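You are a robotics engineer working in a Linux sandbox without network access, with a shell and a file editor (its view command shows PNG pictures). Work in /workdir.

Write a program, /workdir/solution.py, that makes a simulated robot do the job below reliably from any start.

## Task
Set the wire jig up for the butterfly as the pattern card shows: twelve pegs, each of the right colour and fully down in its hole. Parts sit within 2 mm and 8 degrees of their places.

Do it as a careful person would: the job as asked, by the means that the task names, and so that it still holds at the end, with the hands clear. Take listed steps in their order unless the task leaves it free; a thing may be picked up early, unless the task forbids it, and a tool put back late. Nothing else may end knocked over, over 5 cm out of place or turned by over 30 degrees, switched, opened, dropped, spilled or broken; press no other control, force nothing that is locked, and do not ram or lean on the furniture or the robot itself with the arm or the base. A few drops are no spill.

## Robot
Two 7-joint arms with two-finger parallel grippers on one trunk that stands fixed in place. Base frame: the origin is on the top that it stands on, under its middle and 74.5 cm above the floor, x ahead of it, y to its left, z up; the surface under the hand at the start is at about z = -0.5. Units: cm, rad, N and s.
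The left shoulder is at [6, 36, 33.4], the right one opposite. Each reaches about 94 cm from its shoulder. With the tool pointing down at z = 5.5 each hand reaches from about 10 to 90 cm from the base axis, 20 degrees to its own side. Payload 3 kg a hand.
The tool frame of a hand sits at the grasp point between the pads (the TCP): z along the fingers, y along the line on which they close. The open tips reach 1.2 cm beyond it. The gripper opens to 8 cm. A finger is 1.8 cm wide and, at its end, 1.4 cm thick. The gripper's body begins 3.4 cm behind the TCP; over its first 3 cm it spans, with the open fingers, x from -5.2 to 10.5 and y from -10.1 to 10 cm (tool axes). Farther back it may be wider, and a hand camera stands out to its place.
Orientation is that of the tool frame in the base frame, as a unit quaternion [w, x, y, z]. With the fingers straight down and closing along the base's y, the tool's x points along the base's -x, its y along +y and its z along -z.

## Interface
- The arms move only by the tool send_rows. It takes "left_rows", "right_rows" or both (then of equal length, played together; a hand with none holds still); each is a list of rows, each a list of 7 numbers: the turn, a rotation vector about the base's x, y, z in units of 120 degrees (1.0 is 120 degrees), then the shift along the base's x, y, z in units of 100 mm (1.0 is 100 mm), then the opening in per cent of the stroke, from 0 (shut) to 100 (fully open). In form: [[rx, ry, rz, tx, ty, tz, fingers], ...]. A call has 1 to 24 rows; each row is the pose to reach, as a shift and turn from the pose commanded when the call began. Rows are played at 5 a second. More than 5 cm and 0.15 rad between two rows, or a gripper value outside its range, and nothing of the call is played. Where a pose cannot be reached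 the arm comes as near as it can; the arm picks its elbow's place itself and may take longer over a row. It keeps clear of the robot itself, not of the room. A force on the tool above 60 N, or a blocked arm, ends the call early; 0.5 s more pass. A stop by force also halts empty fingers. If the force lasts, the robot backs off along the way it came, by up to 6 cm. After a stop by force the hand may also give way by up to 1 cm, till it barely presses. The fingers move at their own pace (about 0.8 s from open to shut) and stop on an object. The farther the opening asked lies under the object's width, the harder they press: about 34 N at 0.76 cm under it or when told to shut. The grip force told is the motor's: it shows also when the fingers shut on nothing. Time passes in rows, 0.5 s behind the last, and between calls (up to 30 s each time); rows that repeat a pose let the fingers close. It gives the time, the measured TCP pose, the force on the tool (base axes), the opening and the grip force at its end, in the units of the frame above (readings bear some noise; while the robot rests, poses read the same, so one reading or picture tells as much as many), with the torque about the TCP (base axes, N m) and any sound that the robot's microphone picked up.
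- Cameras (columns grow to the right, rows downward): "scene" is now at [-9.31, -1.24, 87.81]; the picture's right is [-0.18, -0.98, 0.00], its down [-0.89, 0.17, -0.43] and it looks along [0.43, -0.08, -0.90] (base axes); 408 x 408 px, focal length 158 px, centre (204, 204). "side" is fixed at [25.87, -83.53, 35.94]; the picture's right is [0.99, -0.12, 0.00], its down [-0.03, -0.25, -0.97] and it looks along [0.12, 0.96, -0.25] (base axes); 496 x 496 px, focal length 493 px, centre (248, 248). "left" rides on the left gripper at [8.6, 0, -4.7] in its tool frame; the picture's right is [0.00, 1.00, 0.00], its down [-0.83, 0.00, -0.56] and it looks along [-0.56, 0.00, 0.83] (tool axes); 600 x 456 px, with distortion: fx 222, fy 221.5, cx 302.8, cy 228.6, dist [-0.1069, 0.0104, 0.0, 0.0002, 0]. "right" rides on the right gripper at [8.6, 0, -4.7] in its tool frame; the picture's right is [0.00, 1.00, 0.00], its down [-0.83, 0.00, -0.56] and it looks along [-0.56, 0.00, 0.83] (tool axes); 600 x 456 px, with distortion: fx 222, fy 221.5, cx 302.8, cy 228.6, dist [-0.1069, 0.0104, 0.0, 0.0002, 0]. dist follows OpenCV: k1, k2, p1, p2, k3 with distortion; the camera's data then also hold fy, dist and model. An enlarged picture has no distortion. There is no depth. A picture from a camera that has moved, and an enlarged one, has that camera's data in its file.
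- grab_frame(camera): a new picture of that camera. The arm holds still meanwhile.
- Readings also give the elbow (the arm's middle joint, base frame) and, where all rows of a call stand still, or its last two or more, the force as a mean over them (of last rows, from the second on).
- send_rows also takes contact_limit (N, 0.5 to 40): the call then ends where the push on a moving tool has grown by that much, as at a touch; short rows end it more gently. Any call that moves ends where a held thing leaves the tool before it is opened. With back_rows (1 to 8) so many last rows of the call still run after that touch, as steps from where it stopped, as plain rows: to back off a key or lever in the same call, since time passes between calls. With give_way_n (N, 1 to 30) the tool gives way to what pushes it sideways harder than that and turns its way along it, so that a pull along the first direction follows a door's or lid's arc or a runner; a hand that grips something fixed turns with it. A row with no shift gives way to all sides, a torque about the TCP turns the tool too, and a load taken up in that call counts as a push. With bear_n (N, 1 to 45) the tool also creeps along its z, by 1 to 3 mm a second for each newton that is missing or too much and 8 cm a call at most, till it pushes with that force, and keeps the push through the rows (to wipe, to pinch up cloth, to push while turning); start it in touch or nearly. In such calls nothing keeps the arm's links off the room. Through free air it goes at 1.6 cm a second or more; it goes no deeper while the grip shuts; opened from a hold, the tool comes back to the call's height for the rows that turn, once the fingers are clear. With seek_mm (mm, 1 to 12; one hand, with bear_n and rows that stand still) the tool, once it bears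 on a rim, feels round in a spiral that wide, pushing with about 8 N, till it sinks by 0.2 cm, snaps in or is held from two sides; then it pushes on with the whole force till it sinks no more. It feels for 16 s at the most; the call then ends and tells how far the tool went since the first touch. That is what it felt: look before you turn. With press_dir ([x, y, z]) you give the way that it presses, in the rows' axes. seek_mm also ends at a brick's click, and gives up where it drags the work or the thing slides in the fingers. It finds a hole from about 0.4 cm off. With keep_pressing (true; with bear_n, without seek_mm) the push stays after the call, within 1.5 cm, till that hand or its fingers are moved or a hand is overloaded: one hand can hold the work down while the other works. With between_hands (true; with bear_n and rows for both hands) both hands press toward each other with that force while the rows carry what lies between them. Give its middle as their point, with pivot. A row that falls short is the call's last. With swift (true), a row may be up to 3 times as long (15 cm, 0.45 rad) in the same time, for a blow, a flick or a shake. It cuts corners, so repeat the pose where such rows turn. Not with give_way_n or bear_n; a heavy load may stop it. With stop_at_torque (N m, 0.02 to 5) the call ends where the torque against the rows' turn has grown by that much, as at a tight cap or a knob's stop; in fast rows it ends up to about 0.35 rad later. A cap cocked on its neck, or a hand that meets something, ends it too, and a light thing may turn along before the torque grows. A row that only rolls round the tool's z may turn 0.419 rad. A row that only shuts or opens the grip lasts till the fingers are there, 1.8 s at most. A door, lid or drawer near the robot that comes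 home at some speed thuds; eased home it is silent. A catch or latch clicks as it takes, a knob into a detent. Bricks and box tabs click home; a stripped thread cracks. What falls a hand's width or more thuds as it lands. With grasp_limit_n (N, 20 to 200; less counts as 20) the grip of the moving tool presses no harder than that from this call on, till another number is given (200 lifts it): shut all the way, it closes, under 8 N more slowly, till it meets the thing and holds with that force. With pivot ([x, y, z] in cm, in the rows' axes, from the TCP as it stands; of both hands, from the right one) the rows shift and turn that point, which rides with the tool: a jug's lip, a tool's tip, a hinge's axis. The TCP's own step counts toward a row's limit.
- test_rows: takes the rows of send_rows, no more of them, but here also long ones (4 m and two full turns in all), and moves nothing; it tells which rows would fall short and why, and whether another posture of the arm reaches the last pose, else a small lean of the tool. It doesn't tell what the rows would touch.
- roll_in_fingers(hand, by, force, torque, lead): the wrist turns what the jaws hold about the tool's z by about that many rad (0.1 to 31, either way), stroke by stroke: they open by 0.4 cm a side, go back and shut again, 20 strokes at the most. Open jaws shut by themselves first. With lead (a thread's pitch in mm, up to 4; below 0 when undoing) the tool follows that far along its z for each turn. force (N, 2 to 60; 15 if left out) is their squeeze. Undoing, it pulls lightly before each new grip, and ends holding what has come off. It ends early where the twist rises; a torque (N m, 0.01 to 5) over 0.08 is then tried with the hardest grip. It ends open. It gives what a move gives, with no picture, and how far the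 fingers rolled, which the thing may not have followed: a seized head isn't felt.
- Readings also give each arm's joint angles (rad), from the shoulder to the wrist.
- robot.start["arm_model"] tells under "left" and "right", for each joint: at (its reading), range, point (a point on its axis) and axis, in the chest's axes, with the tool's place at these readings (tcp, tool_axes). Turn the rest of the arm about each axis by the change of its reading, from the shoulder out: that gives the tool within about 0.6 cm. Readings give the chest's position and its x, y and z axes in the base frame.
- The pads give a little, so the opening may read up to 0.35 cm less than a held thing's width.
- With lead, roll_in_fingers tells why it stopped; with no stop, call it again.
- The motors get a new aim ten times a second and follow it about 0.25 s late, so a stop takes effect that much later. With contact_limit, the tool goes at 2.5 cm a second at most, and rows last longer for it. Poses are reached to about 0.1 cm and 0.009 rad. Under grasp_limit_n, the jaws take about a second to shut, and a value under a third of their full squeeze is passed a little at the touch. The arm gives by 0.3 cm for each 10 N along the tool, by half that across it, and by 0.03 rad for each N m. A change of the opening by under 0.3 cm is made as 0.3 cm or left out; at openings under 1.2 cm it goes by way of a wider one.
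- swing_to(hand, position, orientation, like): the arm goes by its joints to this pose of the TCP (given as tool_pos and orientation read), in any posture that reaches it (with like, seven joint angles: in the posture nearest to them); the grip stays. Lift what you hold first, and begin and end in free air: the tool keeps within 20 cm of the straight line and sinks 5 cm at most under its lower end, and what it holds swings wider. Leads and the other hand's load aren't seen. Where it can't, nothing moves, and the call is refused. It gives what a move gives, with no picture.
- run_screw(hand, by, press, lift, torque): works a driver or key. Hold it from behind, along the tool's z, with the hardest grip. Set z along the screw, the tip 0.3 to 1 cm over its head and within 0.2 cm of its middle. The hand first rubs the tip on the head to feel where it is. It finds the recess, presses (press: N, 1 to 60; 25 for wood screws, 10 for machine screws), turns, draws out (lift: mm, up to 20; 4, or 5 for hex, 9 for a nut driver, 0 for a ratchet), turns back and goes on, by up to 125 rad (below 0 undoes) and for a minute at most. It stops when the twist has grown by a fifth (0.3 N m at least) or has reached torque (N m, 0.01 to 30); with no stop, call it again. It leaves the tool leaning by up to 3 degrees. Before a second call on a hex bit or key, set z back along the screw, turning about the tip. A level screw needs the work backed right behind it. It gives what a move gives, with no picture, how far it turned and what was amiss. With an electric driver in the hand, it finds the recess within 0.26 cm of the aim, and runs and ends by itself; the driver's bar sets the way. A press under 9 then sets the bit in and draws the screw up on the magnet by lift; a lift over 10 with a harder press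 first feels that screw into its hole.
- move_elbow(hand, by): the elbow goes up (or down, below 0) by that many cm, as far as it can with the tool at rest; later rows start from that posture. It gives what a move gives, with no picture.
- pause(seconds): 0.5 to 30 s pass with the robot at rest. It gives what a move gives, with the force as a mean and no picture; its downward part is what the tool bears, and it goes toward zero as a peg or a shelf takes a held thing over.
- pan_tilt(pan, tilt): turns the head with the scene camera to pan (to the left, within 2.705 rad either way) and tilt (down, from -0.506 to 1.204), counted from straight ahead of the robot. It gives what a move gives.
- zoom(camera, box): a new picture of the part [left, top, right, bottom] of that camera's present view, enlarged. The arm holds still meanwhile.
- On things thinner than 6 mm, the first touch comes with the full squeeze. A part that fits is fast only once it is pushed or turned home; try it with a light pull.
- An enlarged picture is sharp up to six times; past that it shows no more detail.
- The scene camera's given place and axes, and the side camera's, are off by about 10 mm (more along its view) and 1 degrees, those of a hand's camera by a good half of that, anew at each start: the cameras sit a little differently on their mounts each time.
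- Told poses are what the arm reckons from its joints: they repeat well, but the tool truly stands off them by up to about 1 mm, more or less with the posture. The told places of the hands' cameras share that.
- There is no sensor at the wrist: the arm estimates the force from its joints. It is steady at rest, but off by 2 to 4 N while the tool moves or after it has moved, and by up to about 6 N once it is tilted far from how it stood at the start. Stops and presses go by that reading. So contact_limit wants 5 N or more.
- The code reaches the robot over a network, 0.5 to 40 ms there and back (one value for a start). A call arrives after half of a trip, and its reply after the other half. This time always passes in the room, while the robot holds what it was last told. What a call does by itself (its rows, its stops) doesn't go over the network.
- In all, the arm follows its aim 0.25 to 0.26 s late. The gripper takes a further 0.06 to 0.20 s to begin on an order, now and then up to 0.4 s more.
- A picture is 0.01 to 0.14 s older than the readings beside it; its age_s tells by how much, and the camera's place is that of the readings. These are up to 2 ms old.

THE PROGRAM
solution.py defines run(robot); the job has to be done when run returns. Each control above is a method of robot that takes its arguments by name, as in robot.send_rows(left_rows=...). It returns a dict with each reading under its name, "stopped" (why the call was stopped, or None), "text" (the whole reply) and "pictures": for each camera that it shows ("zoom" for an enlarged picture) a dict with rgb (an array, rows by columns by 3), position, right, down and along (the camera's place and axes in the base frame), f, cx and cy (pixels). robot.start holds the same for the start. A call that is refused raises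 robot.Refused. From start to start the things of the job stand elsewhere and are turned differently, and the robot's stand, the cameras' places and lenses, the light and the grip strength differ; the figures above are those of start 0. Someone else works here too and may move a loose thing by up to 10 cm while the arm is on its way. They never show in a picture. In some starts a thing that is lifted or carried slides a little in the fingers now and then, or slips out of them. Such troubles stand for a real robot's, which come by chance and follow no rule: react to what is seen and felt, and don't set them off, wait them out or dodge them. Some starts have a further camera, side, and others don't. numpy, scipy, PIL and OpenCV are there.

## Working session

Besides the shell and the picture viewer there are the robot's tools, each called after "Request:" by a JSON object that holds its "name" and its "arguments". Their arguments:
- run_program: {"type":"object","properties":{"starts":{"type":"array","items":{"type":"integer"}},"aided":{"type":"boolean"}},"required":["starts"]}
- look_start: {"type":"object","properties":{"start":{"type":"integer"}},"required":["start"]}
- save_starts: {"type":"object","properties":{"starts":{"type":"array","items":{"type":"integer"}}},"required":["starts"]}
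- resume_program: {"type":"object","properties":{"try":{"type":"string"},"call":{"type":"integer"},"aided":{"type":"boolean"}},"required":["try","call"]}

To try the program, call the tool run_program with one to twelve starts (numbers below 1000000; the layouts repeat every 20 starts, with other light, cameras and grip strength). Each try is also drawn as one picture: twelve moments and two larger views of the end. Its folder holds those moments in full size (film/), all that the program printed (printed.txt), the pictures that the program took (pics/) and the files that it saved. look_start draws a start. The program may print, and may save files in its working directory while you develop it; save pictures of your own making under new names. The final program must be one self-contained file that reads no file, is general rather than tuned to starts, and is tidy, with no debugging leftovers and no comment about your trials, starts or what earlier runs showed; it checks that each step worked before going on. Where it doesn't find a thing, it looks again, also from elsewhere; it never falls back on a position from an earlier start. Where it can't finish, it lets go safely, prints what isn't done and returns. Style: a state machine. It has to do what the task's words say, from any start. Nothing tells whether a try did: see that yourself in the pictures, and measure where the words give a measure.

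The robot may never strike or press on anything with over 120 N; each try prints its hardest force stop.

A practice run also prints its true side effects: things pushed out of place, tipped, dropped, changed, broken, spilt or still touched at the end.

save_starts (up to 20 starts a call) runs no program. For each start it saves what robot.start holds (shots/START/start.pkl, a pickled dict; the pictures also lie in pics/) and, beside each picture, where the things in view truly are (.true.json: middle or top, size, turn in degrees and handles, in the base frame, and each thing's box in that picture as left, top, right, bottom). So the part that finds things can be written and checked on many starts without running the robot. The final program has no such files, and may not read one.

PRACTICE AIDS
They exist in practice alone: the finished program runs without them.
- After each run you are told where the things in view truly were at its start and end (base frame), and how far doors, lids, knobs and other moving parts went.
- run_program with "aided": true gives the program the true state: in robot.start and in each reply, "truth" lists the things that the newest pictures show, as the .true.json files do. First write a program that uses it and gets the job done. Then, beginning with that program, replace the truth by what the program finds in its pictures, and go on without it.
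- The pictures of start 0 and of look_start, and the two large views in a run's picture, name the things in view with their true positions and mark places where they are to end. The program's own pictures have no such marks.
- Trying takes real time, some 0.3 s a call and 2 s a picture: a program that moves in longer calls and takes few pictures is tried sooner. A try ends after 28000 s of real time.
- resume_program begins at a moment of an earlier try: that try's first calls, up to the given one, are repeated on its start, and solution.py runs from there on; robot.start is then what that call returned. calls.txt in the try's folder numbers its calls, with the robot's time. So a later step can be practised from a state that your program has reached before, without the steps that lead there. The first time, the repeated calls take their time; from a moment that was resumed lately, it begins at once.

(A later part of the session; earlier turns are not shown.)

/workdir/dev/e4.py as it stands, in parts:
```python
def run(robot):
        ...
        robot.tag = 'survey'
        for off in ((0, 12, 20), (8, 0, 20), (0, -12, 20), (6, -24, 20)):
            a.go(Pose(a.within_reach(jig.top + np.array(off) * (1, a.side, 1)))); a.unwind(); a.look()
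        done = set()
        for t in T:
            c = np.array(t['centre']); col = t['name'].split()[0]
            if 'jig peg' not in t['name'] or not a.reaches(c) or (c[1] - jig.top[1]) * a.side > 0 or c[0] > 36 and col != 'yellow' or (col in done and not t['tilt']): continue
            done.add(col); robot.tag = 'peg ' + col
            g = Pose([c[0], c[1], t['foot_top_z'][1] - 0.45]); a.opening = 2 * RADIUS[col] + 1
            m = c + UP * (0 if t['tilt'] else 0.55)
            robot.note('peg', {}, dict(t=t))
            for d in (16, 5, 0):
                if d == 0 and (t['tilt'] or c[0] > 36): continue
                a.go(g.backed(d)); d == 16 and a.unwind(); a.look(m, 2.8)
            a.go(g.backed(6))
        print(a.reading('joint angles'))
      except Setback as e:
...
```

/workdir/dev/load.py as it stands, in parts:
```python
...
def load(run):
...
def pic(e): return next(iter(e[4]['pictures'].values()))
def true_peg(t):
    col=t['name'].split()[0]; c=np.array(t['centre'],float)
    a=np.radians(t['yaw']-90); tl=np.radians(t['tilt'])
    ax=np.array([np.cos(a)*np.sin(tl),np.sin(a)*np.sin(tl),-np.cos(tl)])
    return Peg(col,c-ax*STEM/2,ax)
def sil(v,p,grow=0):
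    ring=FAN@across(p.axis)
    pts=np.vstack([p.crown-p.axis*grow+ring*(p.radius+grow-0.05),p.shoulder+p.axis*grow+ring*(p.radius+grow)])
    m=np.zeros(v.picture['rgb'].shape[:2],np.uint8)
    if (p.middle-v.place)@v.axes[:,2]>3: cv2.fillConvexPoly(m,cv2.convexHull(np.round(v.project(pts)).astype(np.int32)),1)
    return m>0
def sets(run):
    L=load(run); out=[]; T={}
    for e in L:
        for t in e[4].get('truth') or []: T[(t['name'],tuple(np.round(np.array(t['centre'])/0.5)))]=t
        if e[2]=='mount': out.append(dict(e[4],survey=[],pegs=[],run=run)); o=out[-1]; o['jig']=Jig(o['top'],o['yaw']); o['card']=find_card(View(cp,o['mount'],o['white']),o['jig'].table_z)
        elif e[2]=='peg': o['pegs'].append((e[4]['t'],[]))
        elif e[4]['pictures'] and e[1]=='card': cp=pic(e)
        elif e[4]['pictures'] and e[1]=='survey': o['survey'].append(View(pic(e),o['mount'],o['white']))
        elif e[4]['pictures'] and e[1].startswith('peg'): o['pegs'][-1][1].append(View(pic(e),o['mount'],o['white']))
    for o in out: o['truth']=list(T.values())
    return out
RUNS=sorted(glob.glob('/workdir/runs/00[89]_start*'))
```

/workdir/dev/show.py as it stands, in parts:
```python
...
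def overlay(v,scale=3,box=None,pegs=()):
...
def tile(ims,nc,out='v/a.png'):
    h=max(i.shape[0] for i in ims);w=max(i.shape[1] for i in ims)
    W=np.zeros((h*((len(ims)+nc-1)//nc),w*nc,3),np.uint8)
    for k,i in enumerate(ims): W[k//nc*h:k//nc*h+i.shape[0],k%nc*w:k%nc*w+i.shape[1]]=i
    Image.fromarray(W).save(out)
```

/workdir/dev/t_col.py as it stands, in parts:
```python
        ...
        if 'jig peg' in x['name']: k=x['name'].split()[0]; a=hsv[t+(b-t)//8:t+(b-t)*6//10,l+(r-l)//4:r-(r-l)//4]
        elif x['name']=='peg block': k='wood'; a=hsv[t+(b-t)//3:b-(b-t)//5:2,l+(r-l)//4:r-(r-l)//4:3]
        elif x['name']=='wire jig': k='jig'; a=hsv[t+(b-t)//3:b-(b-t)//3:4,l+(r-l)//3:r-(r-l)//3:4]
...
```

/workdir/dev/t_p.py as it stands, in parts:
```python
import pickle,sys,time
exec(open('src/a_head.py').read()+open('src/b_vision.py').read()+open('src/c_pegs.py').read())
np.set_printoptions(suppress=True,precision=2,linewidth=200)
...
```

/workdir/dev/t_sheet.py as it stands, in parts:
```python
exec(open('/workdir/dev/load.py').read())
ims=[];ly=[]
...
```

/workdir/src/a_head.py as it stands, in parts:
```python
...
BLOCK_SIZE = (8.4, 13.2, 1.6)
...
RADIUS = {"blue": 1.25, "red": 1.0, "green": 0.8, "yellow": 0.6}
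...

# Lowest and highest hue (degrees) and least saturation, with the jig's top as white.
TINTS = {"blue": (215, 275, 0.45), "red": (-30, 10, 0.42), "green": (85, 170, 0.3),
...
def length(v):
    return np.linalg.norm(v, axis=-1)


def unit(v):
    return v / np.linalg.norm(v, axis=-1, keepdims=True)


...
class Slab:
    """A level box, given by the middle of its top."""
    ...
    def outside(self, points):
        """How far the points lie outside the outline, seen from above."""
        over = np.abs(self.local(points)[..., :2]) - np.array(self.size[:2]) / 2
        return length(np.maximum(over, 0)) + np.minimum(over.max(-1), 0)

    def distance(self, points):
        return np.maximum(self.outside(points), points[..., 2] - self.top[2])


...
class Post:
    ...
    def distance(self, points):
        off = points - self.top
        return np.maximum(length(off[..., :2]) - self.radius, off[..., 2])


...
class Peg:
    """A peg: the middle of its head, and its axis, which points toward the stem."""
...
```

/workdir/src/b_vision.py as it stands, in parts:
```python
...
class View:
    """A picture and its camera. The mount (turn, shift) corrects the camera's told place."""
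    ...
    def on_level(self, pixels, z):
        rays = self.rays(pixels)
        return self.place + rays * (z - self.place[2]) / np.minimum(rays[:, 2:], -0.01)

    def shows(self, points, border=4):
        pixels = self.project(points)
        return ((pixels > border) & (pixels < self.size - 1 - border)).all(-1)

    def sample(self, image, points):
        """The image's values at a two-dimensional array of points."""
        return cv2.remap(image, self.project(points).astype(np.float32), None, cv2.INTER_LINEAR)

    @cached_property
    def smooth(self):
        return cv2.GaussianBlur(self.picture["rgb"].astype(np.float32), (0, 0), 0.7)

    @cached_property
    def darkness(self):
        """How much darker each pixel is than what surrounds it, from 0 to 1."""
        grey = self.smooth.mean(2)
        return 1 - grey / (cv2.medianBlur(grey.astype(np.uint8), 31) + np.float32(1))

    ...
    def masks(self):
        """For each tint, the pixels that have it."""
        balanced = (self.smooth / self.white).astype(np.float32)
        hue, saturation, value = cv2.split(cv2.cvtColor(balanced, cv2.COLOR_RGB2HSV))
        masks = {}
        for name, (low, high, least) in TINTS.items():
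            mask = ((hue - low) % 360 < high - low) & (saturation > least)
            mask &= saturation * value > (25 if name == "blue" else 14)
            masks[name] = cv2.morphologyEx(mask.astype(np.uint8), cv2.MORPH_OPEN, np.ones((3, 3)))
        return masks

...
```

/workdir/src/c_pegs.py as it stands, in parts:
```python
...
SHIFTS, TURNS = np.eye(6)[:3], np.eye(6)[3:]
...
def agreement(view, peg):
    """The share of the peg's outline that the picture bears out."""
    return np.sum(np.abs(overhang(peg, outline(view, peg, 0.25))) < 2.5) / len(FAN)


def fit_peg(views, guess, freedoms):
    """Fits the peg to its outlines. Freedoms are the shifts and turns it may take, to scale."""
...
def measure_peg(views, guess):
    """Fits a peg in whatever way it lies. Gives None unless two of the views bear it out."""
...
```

View /workdir/v/a.png

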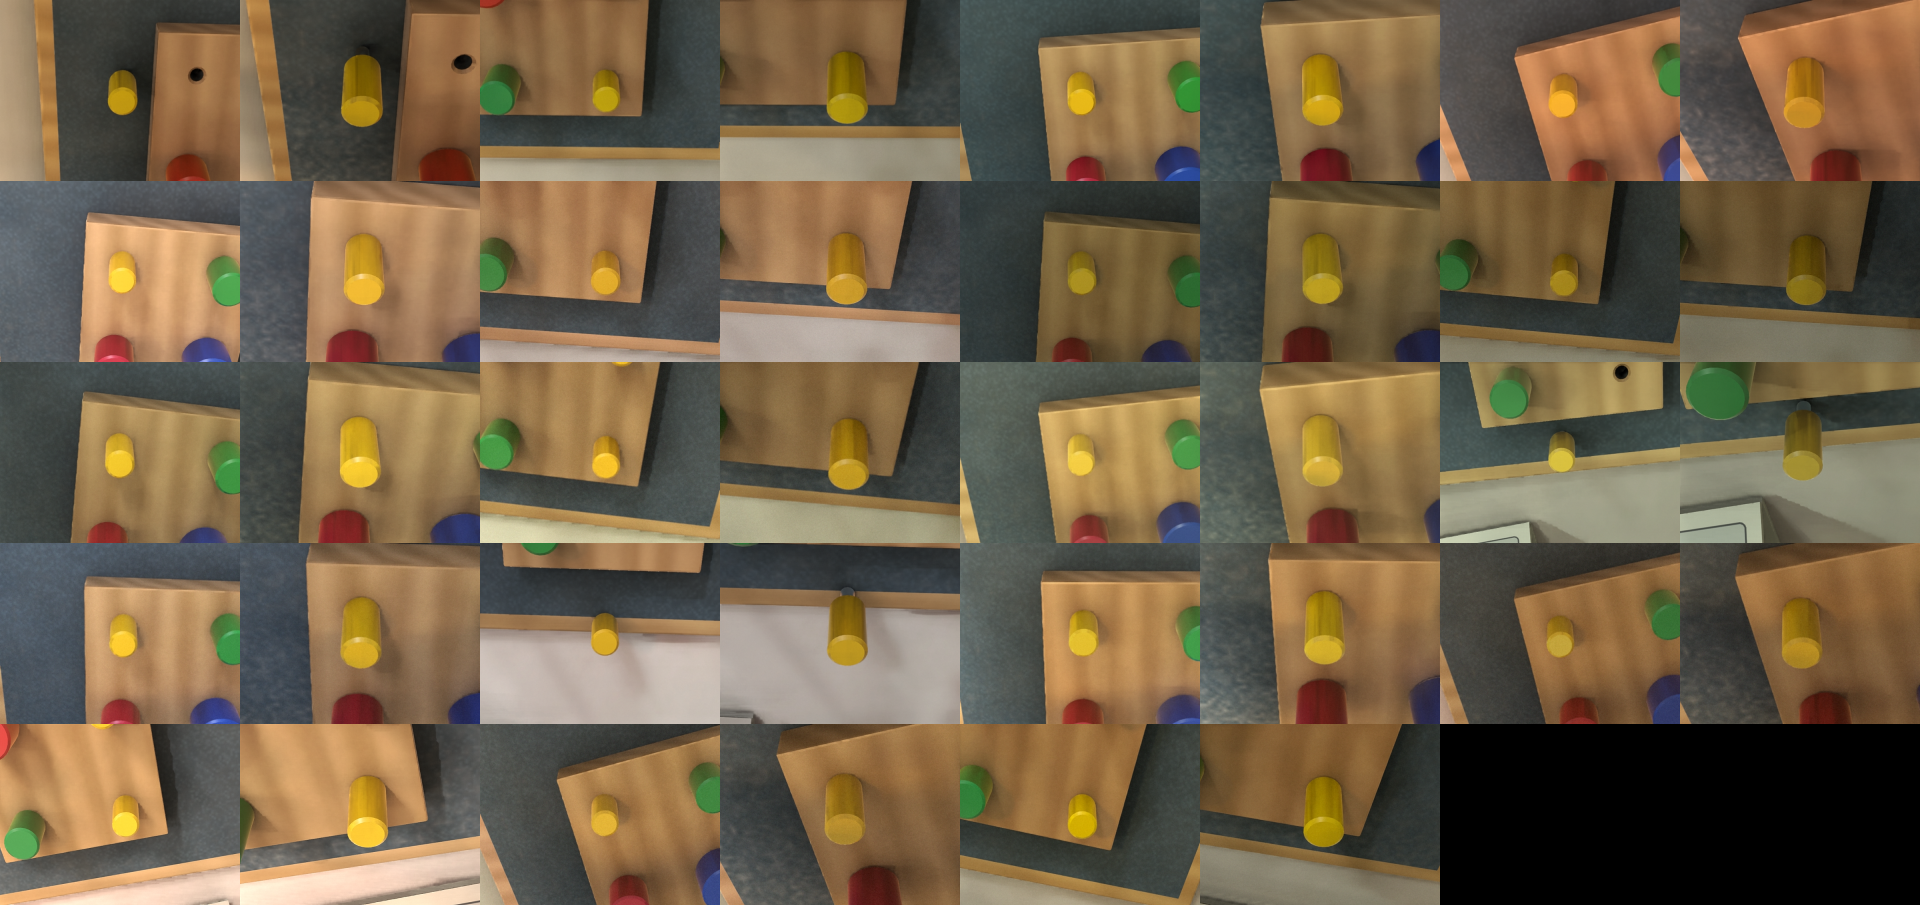

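View /workdir/v/b.png

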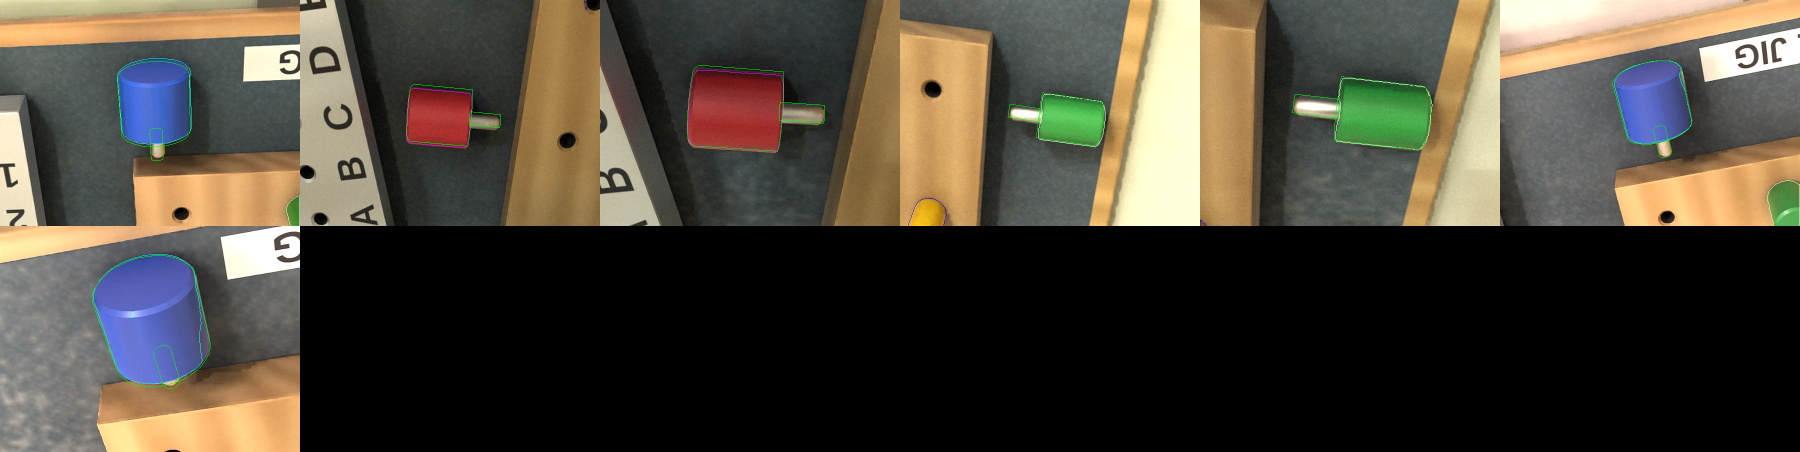

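```bash
cd /workdir && cat > dev/t_pix.py <<'E'
exec(open('/workdir/dev/load.py').read())
rng=np.random.default_rng(0); D=[]
for run in RUNS:
    for o in sets(run):
        P=[true_peg(t) for t in o['truth'] if 'jig peg' in t['name']]
        B=[Slab([*t['centre'][:2],t['foot_top_z'][1]],np.radians(t['yaw']),BLOCK_SIZE) for t in o['truth'] if t['name']=='peg block']
        X=[];Y=[];K=[]
        for k,v in enumerate(o['survey']+[v for t,V in o['pegs'] for v in V]):
            h,w=v.smooth.shape[:2]; lab=np.full((h,w),5)
            px=np.stack(np.meshgrid(range(0,w,4),range(0,h,4)),-1); 
            up=lambda m: cv2.resize(m.reshape(px.shape[:2]).astype(np.uint8),(px.shape[1]*4,px.shape[0]*4),interpolation=0)[:h,:w]>0
            pts=v.on_level(px.reshape(-1,2),o['jig'].top[2]-0.2)
            for b in B: lab[up(b.outside(pts)<-0.4)]=4
            lab[up((o['card'].distance(pts)<1.5)|(length(pts-o['jig'].top)>35))]=-1
            g=0.15 if k>=4 else 0.3
            for p in P: lab[sil(v,p,g)]=-1
            for p in sorted(P,key=lambda p:-length(p.middle-v.place)): lab[sil(v,p,g)]=-1; lab[sil(v,p,-0.12 if k>=4 else -.22)]=list(RADIUS).index(p.colour) if unit(v.place-p.middle)[2]>0.6 or length(p.middle-v.place)<10.8 else -1
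            for c in range(6):
                i=np.flatnonzero(lab==c); i=rng.choice(i,min(len(i),1500 if c<4 else 6000),replace=False)
                X.append(v.smooth.reshape(-1,3)[i]);Y+=[c]*len(i);K+=[k]*len(i)
        D.append((run.split('_')[-1]+o['arm'][0],np.vstack(X),np.array(Y),np.array(K),o['white']))
pickle.dump(D,open('dev/pix.pkl','wb'))
E
python3 dev/t_pix.py; cat > dev/t_pix2.py <<'E'
exec(open('/workdir/dev/load.py').read())
D=pickle.load(open('dev/pix.pkl','rb')); ims=[]
C=np.array([(60,60,255),(255,0,0),(0,220,0),(255,255,0),(0,200,255),(140,140,140)],float)
for name,X,Y,K,w in D:
    h,s,v=cv2.cvtColor((X/w).astype(np.float32)[None],cv2.COLOR_RGB2HSV)[0].T
    im=np.zeros((250,300,3))
    for c in (5,4,0,1,2,3):
        H=np.histogram2d(1-s[Y==c],(h[Y==c]+25)%360,(250,300),((0,1),(0,100)))[0]
        a=np.clip(np.log1p(H)/2.5,0,1)[...,None]; im=im*(1-a)+a*C[c]
    im=im.astype(np.uint8); im[:,15::30]|=50; im[::25]|=50
    cv2.putText(im,name+str(w),(3,240),0,.45,(255,255,255)); ims.append(im)
tile(ims,6)
E
python3 dev/t_pix2.py
```

```text
(no output)
```

View /workdir/v/a.png

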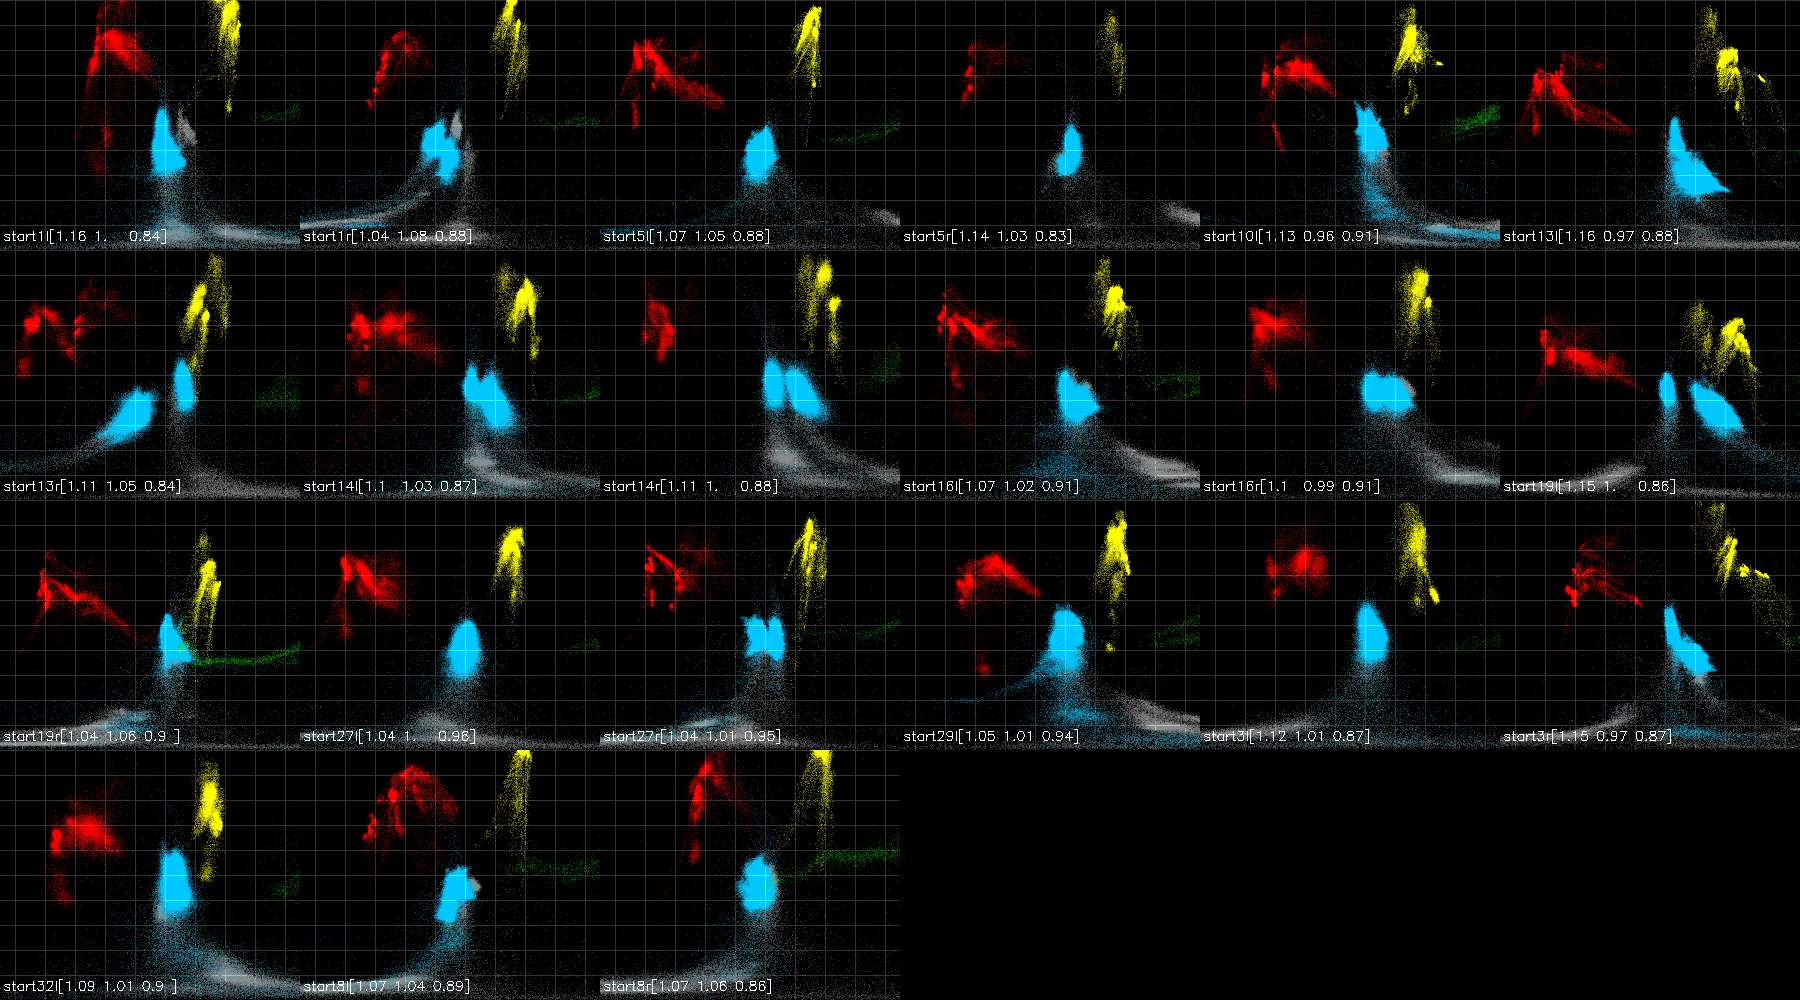

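```bash
cd /workdir && cat > dev/t_pix2.py <<'E'
exec(open('/workdir/dev/load.py').read())
D=pickle.load(open('dev/pix.pkl','rb')); ims=[]; ZW={}
C=np.array([(90,90,255),(255,0,0),(0,220,0),(255,255,0),(0,200,255),(160,160,160)],float)
for name,X,Y,K,w in D:
    W=np.tile(w,(len(X),1)); zw=w
    if ((Y==4)&(K>=4)).sum()>100:
        zw=w*np.exp(np.median(np.log(X[(Y==4)&(K>=4)]/X[(Y==4)&(K>=4)].mean(1,keepdims=True)+1e-3),0)-np.median(np.log(X[(Y==4)&(K<4)]/X[(Y==4)&(K<4)].mean(1,keepdims=True)+1e-3),0)); W[K>=4]=zw
    ZW[name]=zw/zw.mean(); print(name,w,ZW[name])
    l=np.log(X/W+8); u=l[:,0]-l[:,1]; v=l[:,1]-l[:,2]
    im=np.zeros((300,300,3))
    for c in (5,4,0,1,2,3):
        H=np.histogram2d(-v[Y==c],u[Y==c],(300,300),((-1.5,1.5),(-1.5,1.5)))[0]
        a=np.clip(np.log1p(H)/2.5,0,1)[...,None]; im=im*(1-a)+a*C[c]
    im=im.astype(np.uint8); im[:,::50]|=60; im[::50]|=60
    cv2.putText(im,name,(3,290),0,.45,(255,255,255)); ims.append(im)
tile(ims,6); pickle.dump(ZW,open('dev/zw.pkl','wb'))
E
python3 dev/t_pix2.py
```

```text
start1l [1.16 1.   0.84] [1.09 1.   0.91]
start1r [1.04 1.08 0.88] [1.1  1.05 0.84]
start5l [1.07 1.05 0.88] [1.04 1.04 0.92]
start5r [1.14 1.03 0.83] [1.08 1.01 0.91]
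start10l [1.13 0.96 0.91] [1.1  0.95 0.95]
start13l [1.16 0.97 0.88] [1.04 0.97 0.99]
start13r [1.11 1.05 0.84] [1.05 0.96 0.99]
start14l [1.1  1.03 0.87] [1.03 1.06 0.91]
start14r [1.11 1.   0.88] [1.04 1.05 0.91]
start16l [1.07 1.02 0.91] [1.02 1.04 0.94]
start16r [1.1  0.99 0.91] [1.07 1.03 0.91]
start19l [1.15 1.   0.86] [1.04 1.07 0.89]
start19r [1.04 1.06 0.9 ] [0.99 1.07 0.94]
start27l [1.04 1.   0.96] [1.   0.99 1.01]
start27r [1.04 1.01 0.95] [1.05 0.98 0.98]
start29l [1.05 1.01 0.94] [1.08 1.04 0.88]
start3l [1.12 1.01 0.87] [1.05 1.01 0.93]
start3r [1.15 0.97 0.87] [1.05 1.   0.95]
start32l [1.09 1.01 0.9 ] [1.02 0.99 1.  ]
start8l [1.07 1.04 0.89] [1.12 1.06 0.82]
start8r [1.07 1.06 0.86] [1.11 1.06 0.83]
```

View /workdir/v/a.png

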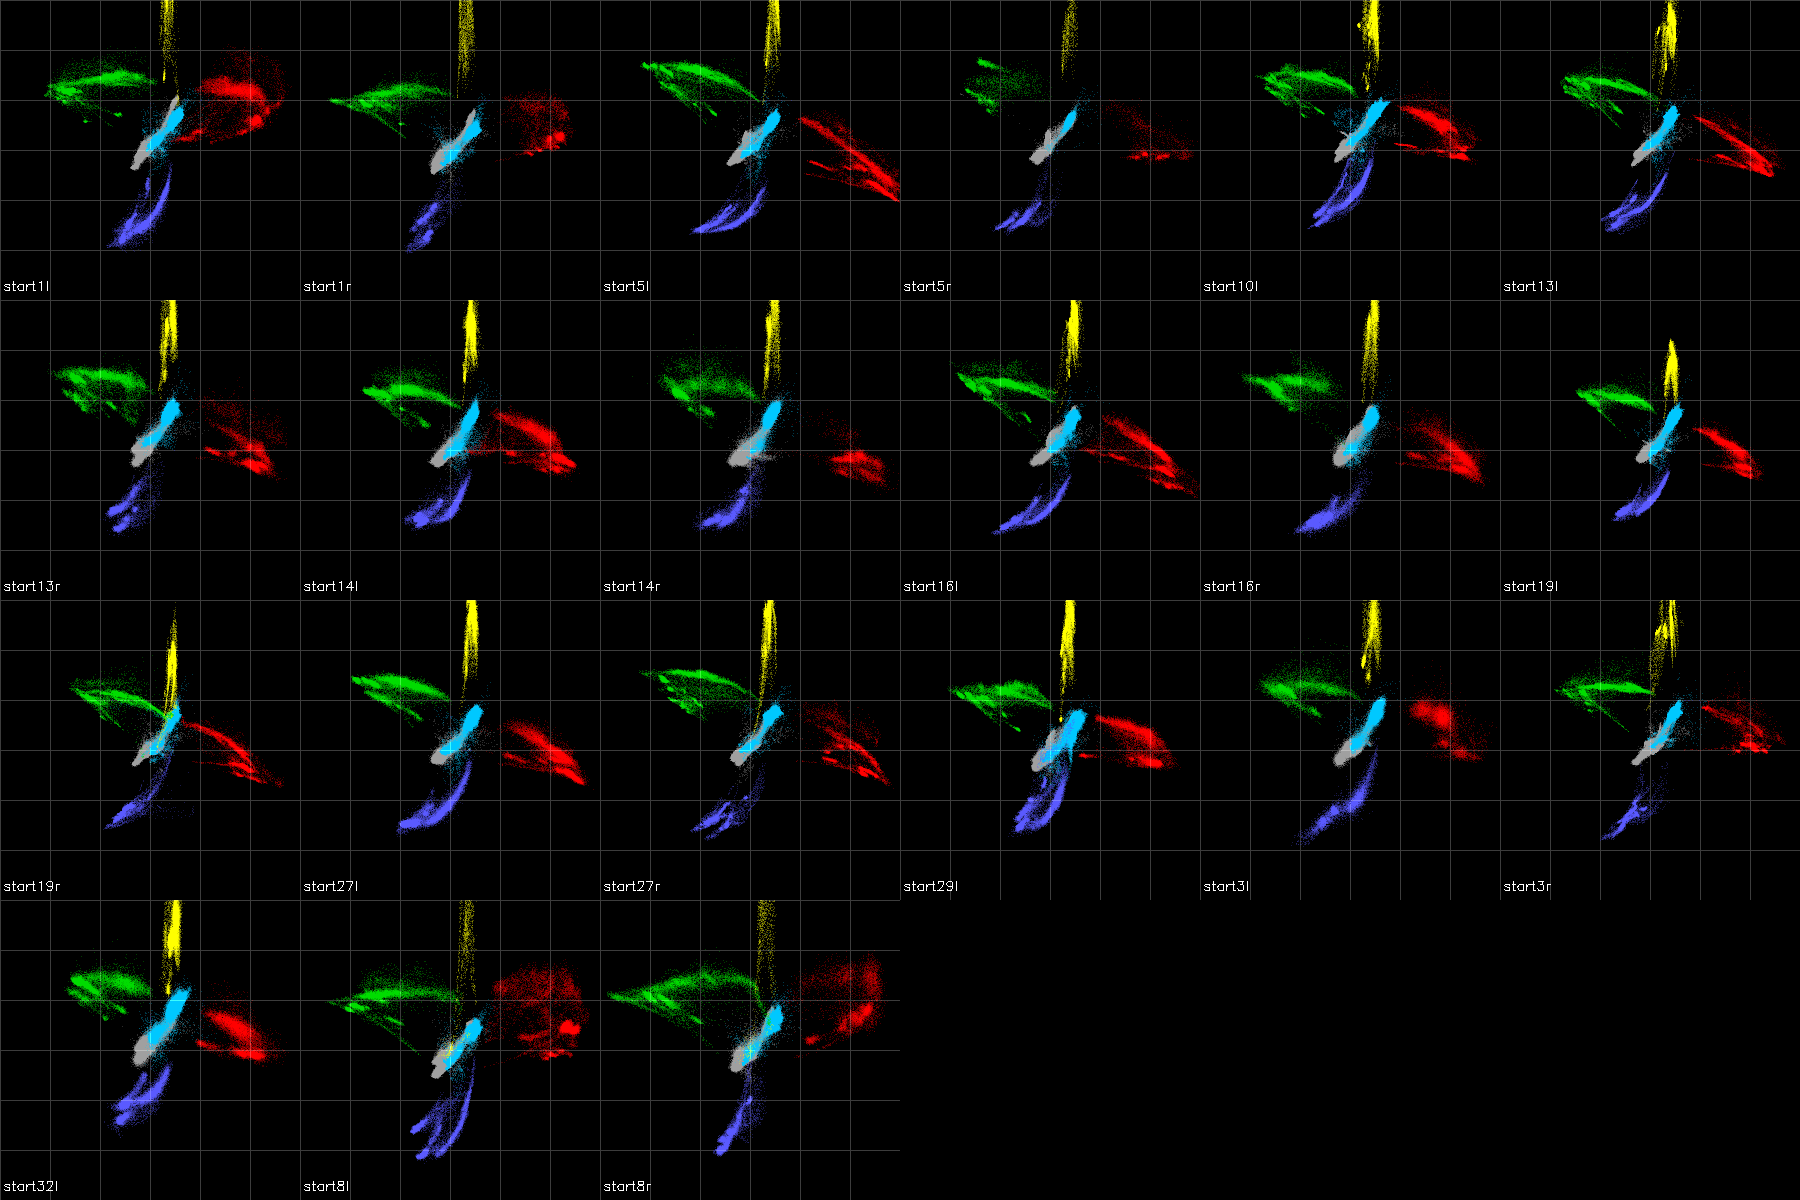

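```bash
cd /workdir && python3 - <<'E'
import re
s=open('src/b_vision.py').read()
a=s.index('        """For each tint, the pixels'); b=s.index('    @cached_property\n    def patches')
s=s[:a]+'''        """For each colour, the pixels that have it, told by the ratios of red, green and blue."""
        red, green, blue = np.moveaxis(np.log(self.smooth / self.white + 8), -1, 0)
        reddish, yellowish = red - green, green - blue
        masks = {"blue": (yellowish < 0.7 * reddish - 0.28) & (blue > red),
                 "red": (reddish > 0.43) & (reddish > 0.5 * yellowish + 0.22) & (red > blue + 0.25),
                 "green": (reddish < 0) & (yellowish > reddish + 0.38) & (yellowish > 0),
                 "yellow": (np.abs(reddish - 0.2) < 0.2) & (yellowish > 0.6 * reddish + 0.47),
                 "wood": length(np.dstack([reddish - 0.23, yellowish - 0.33])) < 0.17}
        return {name: cv2.morphologyEx(mask.astype(np.uint8), cv2.MORPH_OPEN, np.ones((3, 3)))
                for name, mask in masks.items()}

'''+s[b:]
open('src/b_vision.py','w').write(s)
s=open('src/a_head.py').read()
a=s.index('# Lowest and highest hue'); b=s.index('NODES = ')
open('src/a_head.py','w').write(s[:a]+s[b:])
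s=open('dev/load.py').read()
s=s.replace("[1].append(View(pic(e),o['mount'],o['white']))","[1].append(View(pic(e),o['mount'],pickle.load(open('/workdir/dev/zw.pkl','rb'))[run.split('_')[-1]+o['arm'][0]]))")
open('dev/load.py','w').write(s)
E
cat > dev/t_z.py <<'E'
exec(open('/workdir/dev/load.py').read())
ims=[]
for run in RUNS:
    for o in sets(run):
        for t,V in o['pegs']:
            if len(V)<2: continue
            tp=true_peg(t); p=measure_peg(V[:2],Peg(tp.colour,tp.middle+(.2,-.2,.2)))
            if p is None: print(run,o['arm'],tp.colour,'NONE'); ims+=[overlay(v,1,None,[tp]) for v in V[:2]]; continue
            q=fit_peg(V,p,SHIFTS)
            print(run[-7:],o['arm'][0],tp.colour[0],p.middle-tp.middle,q.middle-p.middle,round(np.degrees(np.arccos(min(1,p.axis@tp.axis)))),np.array([agreement(v,q) for v in V]),np.array(p.dbg))
            if length(p.middle-tp.middle)>.22 or p.axis@tp.axis<.99: ims+=[overlay(v,1,None,[p]) for v in V[:2]]
ims and tile([i[60:400,130:470] for i in ims[:24]],6)
E
python3 dev/t_z.py
```

```text
_start1 l b [ 0.08 -0.02  0.17] [ 0.08  0.01 -0.12] 0 [0.75 1.   0.79] [0. 0.]
_start1 l r [ 0.08 -0.01  0.11] [ 0.03 -0.   -0.04] 0 [0.94 0.96 0.75] [0. 0.]
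_start1 l g [0.13 0.04 0.02] [-0.03 -0.02  0.07] 0 [0.98 0.94 0.94] [0. 0.]
_start1 l y [-0.03 -0.01  0.17] [ 0.08 -0.   -0.15] 0 [1.   1.   0.69] [0. 0.]
_start1 r b [-0.11 -0.07  0.08] [ 0.03 -0.01 -0.05] 0 [1.   1.   0.88] [0. 0.]
_start1 r r [-0.06  0.04  0.02] [ 0.04  0.   -0.05] 0 [0.98 1.   0.94] [0. 0.]
_start1 r g [-0.05 -0.08  0.02] [ 0.04 -0.   -0.05] 0 [1.   1.   0.94] [0. 0.]
_start1 r y [-0.12  0.01  0.08] [ 0.  0. -0.] 0 [1. 1.] [0. 0.]
_start5 l b [ 0.06 -0.02 -0.08] [-0.01  0.    0.03] 0 [1. 1. 1.] [0. 0.]
_start5 l r [ 0.04 -0.02 -0.01] [ 0.01  0.01 -0.02] 0 [1.   1.   0.98] [0. 0.]
_start5 l g [ 0.06 -0.    0.02] [ 0.04  0.01 -0.07] 0 [0.92 0.96 0.96] [0. 0.]
_start5 l y [ 0.01 -0.04  0.01] [-0.03 -0.    0.07] 0 [1.   1.   0.85] [0. 0.]
start10 l b [ 0.17  0.03 -0.14] [ 0.03  0.   -0.03] 0 [0.67 0.96 0.54] [0. 0.]
start10 l r [ 0.06 -0.02  0.04] [ 0.03 -0.   -0.06] 0 [1.   1.   0.92] [0. 0.]
start10 l g [ 0.07 -0.    0.06] [ 0.04  0.   -0.05] 0 [0.9  0.94 0.81] [0. 0.]
start10 l y [ 0.12  0.05 -0.02] [ 0.01 -0.   -0.02] 0 [0.98 1.   0.96] [0. 0.]
start13 l b [ 0.02 -0.01 -0.16] [-0.01  0.    0.04] 0 [0.85 1.   0.98] [0. 0.]
start13 l r [-0.1   0.    0.04] [ 0.07  0.   -0.1 ] 0 [0.98 1.   1.  ] [0. 0.]
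start13 l g [-0.03 -0.02 -0.12] [-0.01  0.01  0.03] 0 [0.92 0.98 0.88] [0. 0.]
start13 l y [-0.01  0.   -0.03] [ 0.02  0.   -0.03] 0 [1. 1. 1.] [0. 0.]
start13 r b [ 0.09  0.03 -0.16] [ 0.01 -0.    0.01] 0 [0.48 0.96 0.83] [0. 0.]
start13 r r [ 0.02  0.03 -0.1 ] [ 0.02 -0.   -0.03] 0 [1.   1.   0.96] [0. 0.]
start13 r g [ 0.01  0.04 -0.08] [ 0.02 -0.01 -0.02] 0 [0.94 1.   0.9 ] [0. 0.]
start13 r y [-0.01  0.01 -0.13] [-0.    0.    0.01] 0 [1.   0.98 1.  ] [0. 0.]
start14 l b [ 0.06 -0.02 -0.08] [-0.02 -0.01  0.05] 0 [0.85 0.98 0.9 ] [0. 0.]
start14 l r [-0.02 -0.02 -0.  ] [ 0.01  0.   -0.  ] 0 [0.96 1.   0.83] [0. 0.]
start14 l g [-0.02 -0.01 -0.02] [ 0.02 -0.   -0.03] 0 [0.94 0.94 0.88] [0. 0.]
start14 l y [-0.05  0.01  0.07] [ 0.03 -0.   -0.05] 0 [1.   1.   0.98] [0. 0.]
start14 r b [ 0.16 -0.05 -0.19] [-0.02  0.    0.04] 0 [0.88 1.   0.96] [0. 0.]
start14 r r [ 0.2  -0.04 -0.19] [ 0.  0. -0.] 1 [0.94 0.94] [0.05 1.77]
start14 r g [ 0.06 -0.03 -0.16] [-0.02  0.01  0.05] 0 [0.92 0.94 0.81] [0. 0.]
start14 r y [ 0.09 -0.05 -0.12] [ 0. -0. -0.] 0 [1.   1.   0.92] [0. 0.]
start16 l b [-0.01 -0.01 -0.01] [-0.01 -0.01  0.03] 0 [0.98 0.98 0.79] [0. 0.]
start16 l r [-0.01  0.    0.02] [ 0.01 -0.01 -0.01] 0 [1. 1. 1.] [0. 0.]
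start16 l g [-0.03  0.03 -0.01] [-0.01 -0.    0.04] 0 [0.9  0.96 0.88] [0. 0.]
start16 l y [ 0.05 -0.03  0.01] [-0.01 -0.    0.02] 0 [1. 1. 1.] [0. 0.]
start16 r b [ 0.13  0.08 -0.05] [-0.   -0.    0.02] 0 [1.   1.   0.96] [0. 0.]
start16 r r [0.05 0.11 0.03] [ 0.03 -0.01 -0.06] 0 [1. 1. 1.] [0. 0.]
start16 r g [ 0.08  0.05 -0.05] [ 0.  0. -0.] 1 [1. 1.] [1.72 0.07]
start16 r y [ 0.15  0.1  -0.09] [ 0. -0. -0.] 0 [1. 1.] [0. 0.]
start19 l b [ 0.06 -0.01 -0.04] [-0.03  0.    0.07] 0 [0.81 0.94 0.65] [0. 0.]
start19 l r [ 0.09  0.03 -0.01] [-0.02 -0.    0.04] 0 [0.9  1.   0.92] [0. 0.]
start19 l g [-0.01 -0.04  0.09] [ 0.05 -0.   -0.08] 0 [0.98 0.92 0.9 ] [0. 0.]
start19 l y [ 0.03 -0.03 -0.03] [-0.   -0.    0.01] 0 [0.92 0.96 0.35] [0. 0.]
start19 r b [ 0.   -0.09 -0.2 ] [-0.    0.01  0.02] 0 [0.9  0.92 0.85] [0. 0.]
start19 r r [ 0.06 -0.14 -0.21] [-0.01  0.01  0.03] 0 [0.96 1.   0.71] [0. 0.]
start19 r g [ 0.03 -0.19 -0.21] [-0.01  0.    0.02] 0 [0.92 0.9  0.88] [0. 0.]
/workdir/runs/009_start19 right yellow NONE
start27 l b [ 0.17  0.06 -0.13] [-0.03  0.01  0.05] 0 [0.9  0.96 0.6 ] [0. 0.]
start27 l r [0.01 0.07 0.05] [ 0.03  0.01 -0.05] 0 [1.   1.   0.75] [0. 0.]
start27 l g [-0.03  0.08 -0.02] [0.   0.   0.01] 0 [0.94 0.92 0.5 ] [0. 0.]
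start27 l y [-0.01  0.03  0.03] [ 0.03  0.   -0.04] 0 [1.   1.   0.92] [0. 0.]
start27 r b [ 0.03 -0.01 -0.04] [ 0.03  0.03 -0.09] 0 [1.   0.58 1.  ] [0. 0.]
start27 r r [-0.07  0.03  0.08] [ 0.01  0.   -0.  ] 0 [1.   1.   0.79] [0. 0.]
start27 r g [-0.04 -0.04  0.11] [ 0.09  0.05 -0.11] 0 [0.27 1.   0.92] [0. 0.]
start27 r y [-0.02  0.03 -0.01] [-0.02  0.01  0.05] 0 [1.  1.  0.6] [0. 0.]
start29 l b [ 0.09 -0.01 -0.14] [ 0.01  0.   -0.01] 0 [0.83 0.98 0.5 ] [0. 0.]
start29 l r [-0.06 -0.    0.01] [ 0.03  0.   -0.05] 0 [0.96 1.   0.56] [0. 0.]
start29 l g [ 0.05  0.07 -0.11] [-0.02 -0.    0.03] 0 [0.98 1.   0.96] [0. 0.]
start29 l y [-0.    0.04 -0.07] [ 0. -0.  0.] 0 [1.   1.   0.62] [0. 0.]
_start3 l g [ 0.07  0.09 -0.  ] [-0.   -0.    0.02] 0 [0.9  0.94 0.88] [0. 0.]
_start3 l y [-0.08 -0.02  0.17] [ 0.03 -0.   -0.06] 0 [1.   1.   0.81] [0. 0.]
_start3 r b [ 0.05  0.01 -0.14] [-0.  0. -0.] 1 [1.   0.98] [0.03 0.66]
_start3 r r [ 0.04  0.07 -0.11] [-0.06 -0.    0.12] 0 [1.   1.   0.92] [0. 0.]
_start3 r g [ 0.04  0.05 -0.02] [-0.01 -0.    0.02] 0 [0.92 0.94 0.9 ] [0. 0.]
_start3 r y [ 0.01  0.04 -0.06] [-0.03  0.    0.07] 0 [1.   0.98 0.92] [0. 0.]
start32 l b [ 0.17 -0.02 -0.35] [ 0.01 -0.01 -0.01] 0 [0.75 0.94 0.19] [0. 0.]
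start32 l r [ 0.02  0.03 -0.13] [ 0.01  0.   -0.  ] 0 [1. 1. 1.] [0. 0.]
start32 l g [ 0.   -0.02 -0.16] [-0.01 -0.    0.04] 0 [0.92 0.96 0.92] [0. 0.]
start32 l y [-0.06  0.04 -0.12] [ 0.04 -0.01 -0.08] 0 [1.   1.   0.96] [0. 0.]
_start8 l b [ 0.05 -0.03 -0.03] [-0.01 -0.    0.02] 0 [1.   1.   0.96] [0. 0.]
_start8 l r [-0.08  0.    0.02] [ 0.02  0.01 -0.02] 0 [0.98 1.   0.94] [0. 0.]
_start8 l g [-0.01 -0.08  0.  ] [ 0.02  0.   -0.01] 0 [0.94 0.98 0.9 ] [0. 0.]
_start8 r b [ 0.04 -0.12 -0.02] [0.   0.01 0.01] 0 [0.96 0.98 1.  ] [0. 0.]
_start8 r r [ 0.06 -0.12 -0.08] [0. 0. 0.] 0 [0.98 1.   0.98] [0. 0.]
_start8 r g [ 0.06 -0.12 -0.06] [0.   0.01 0.  ] 0 [1.   1.   0.94] [0. 0.]
_start8 r y [ 0.01 -0.07 -0.06] [-0.  0.  0.] 0 [1. 1.] [0. 0.]
```

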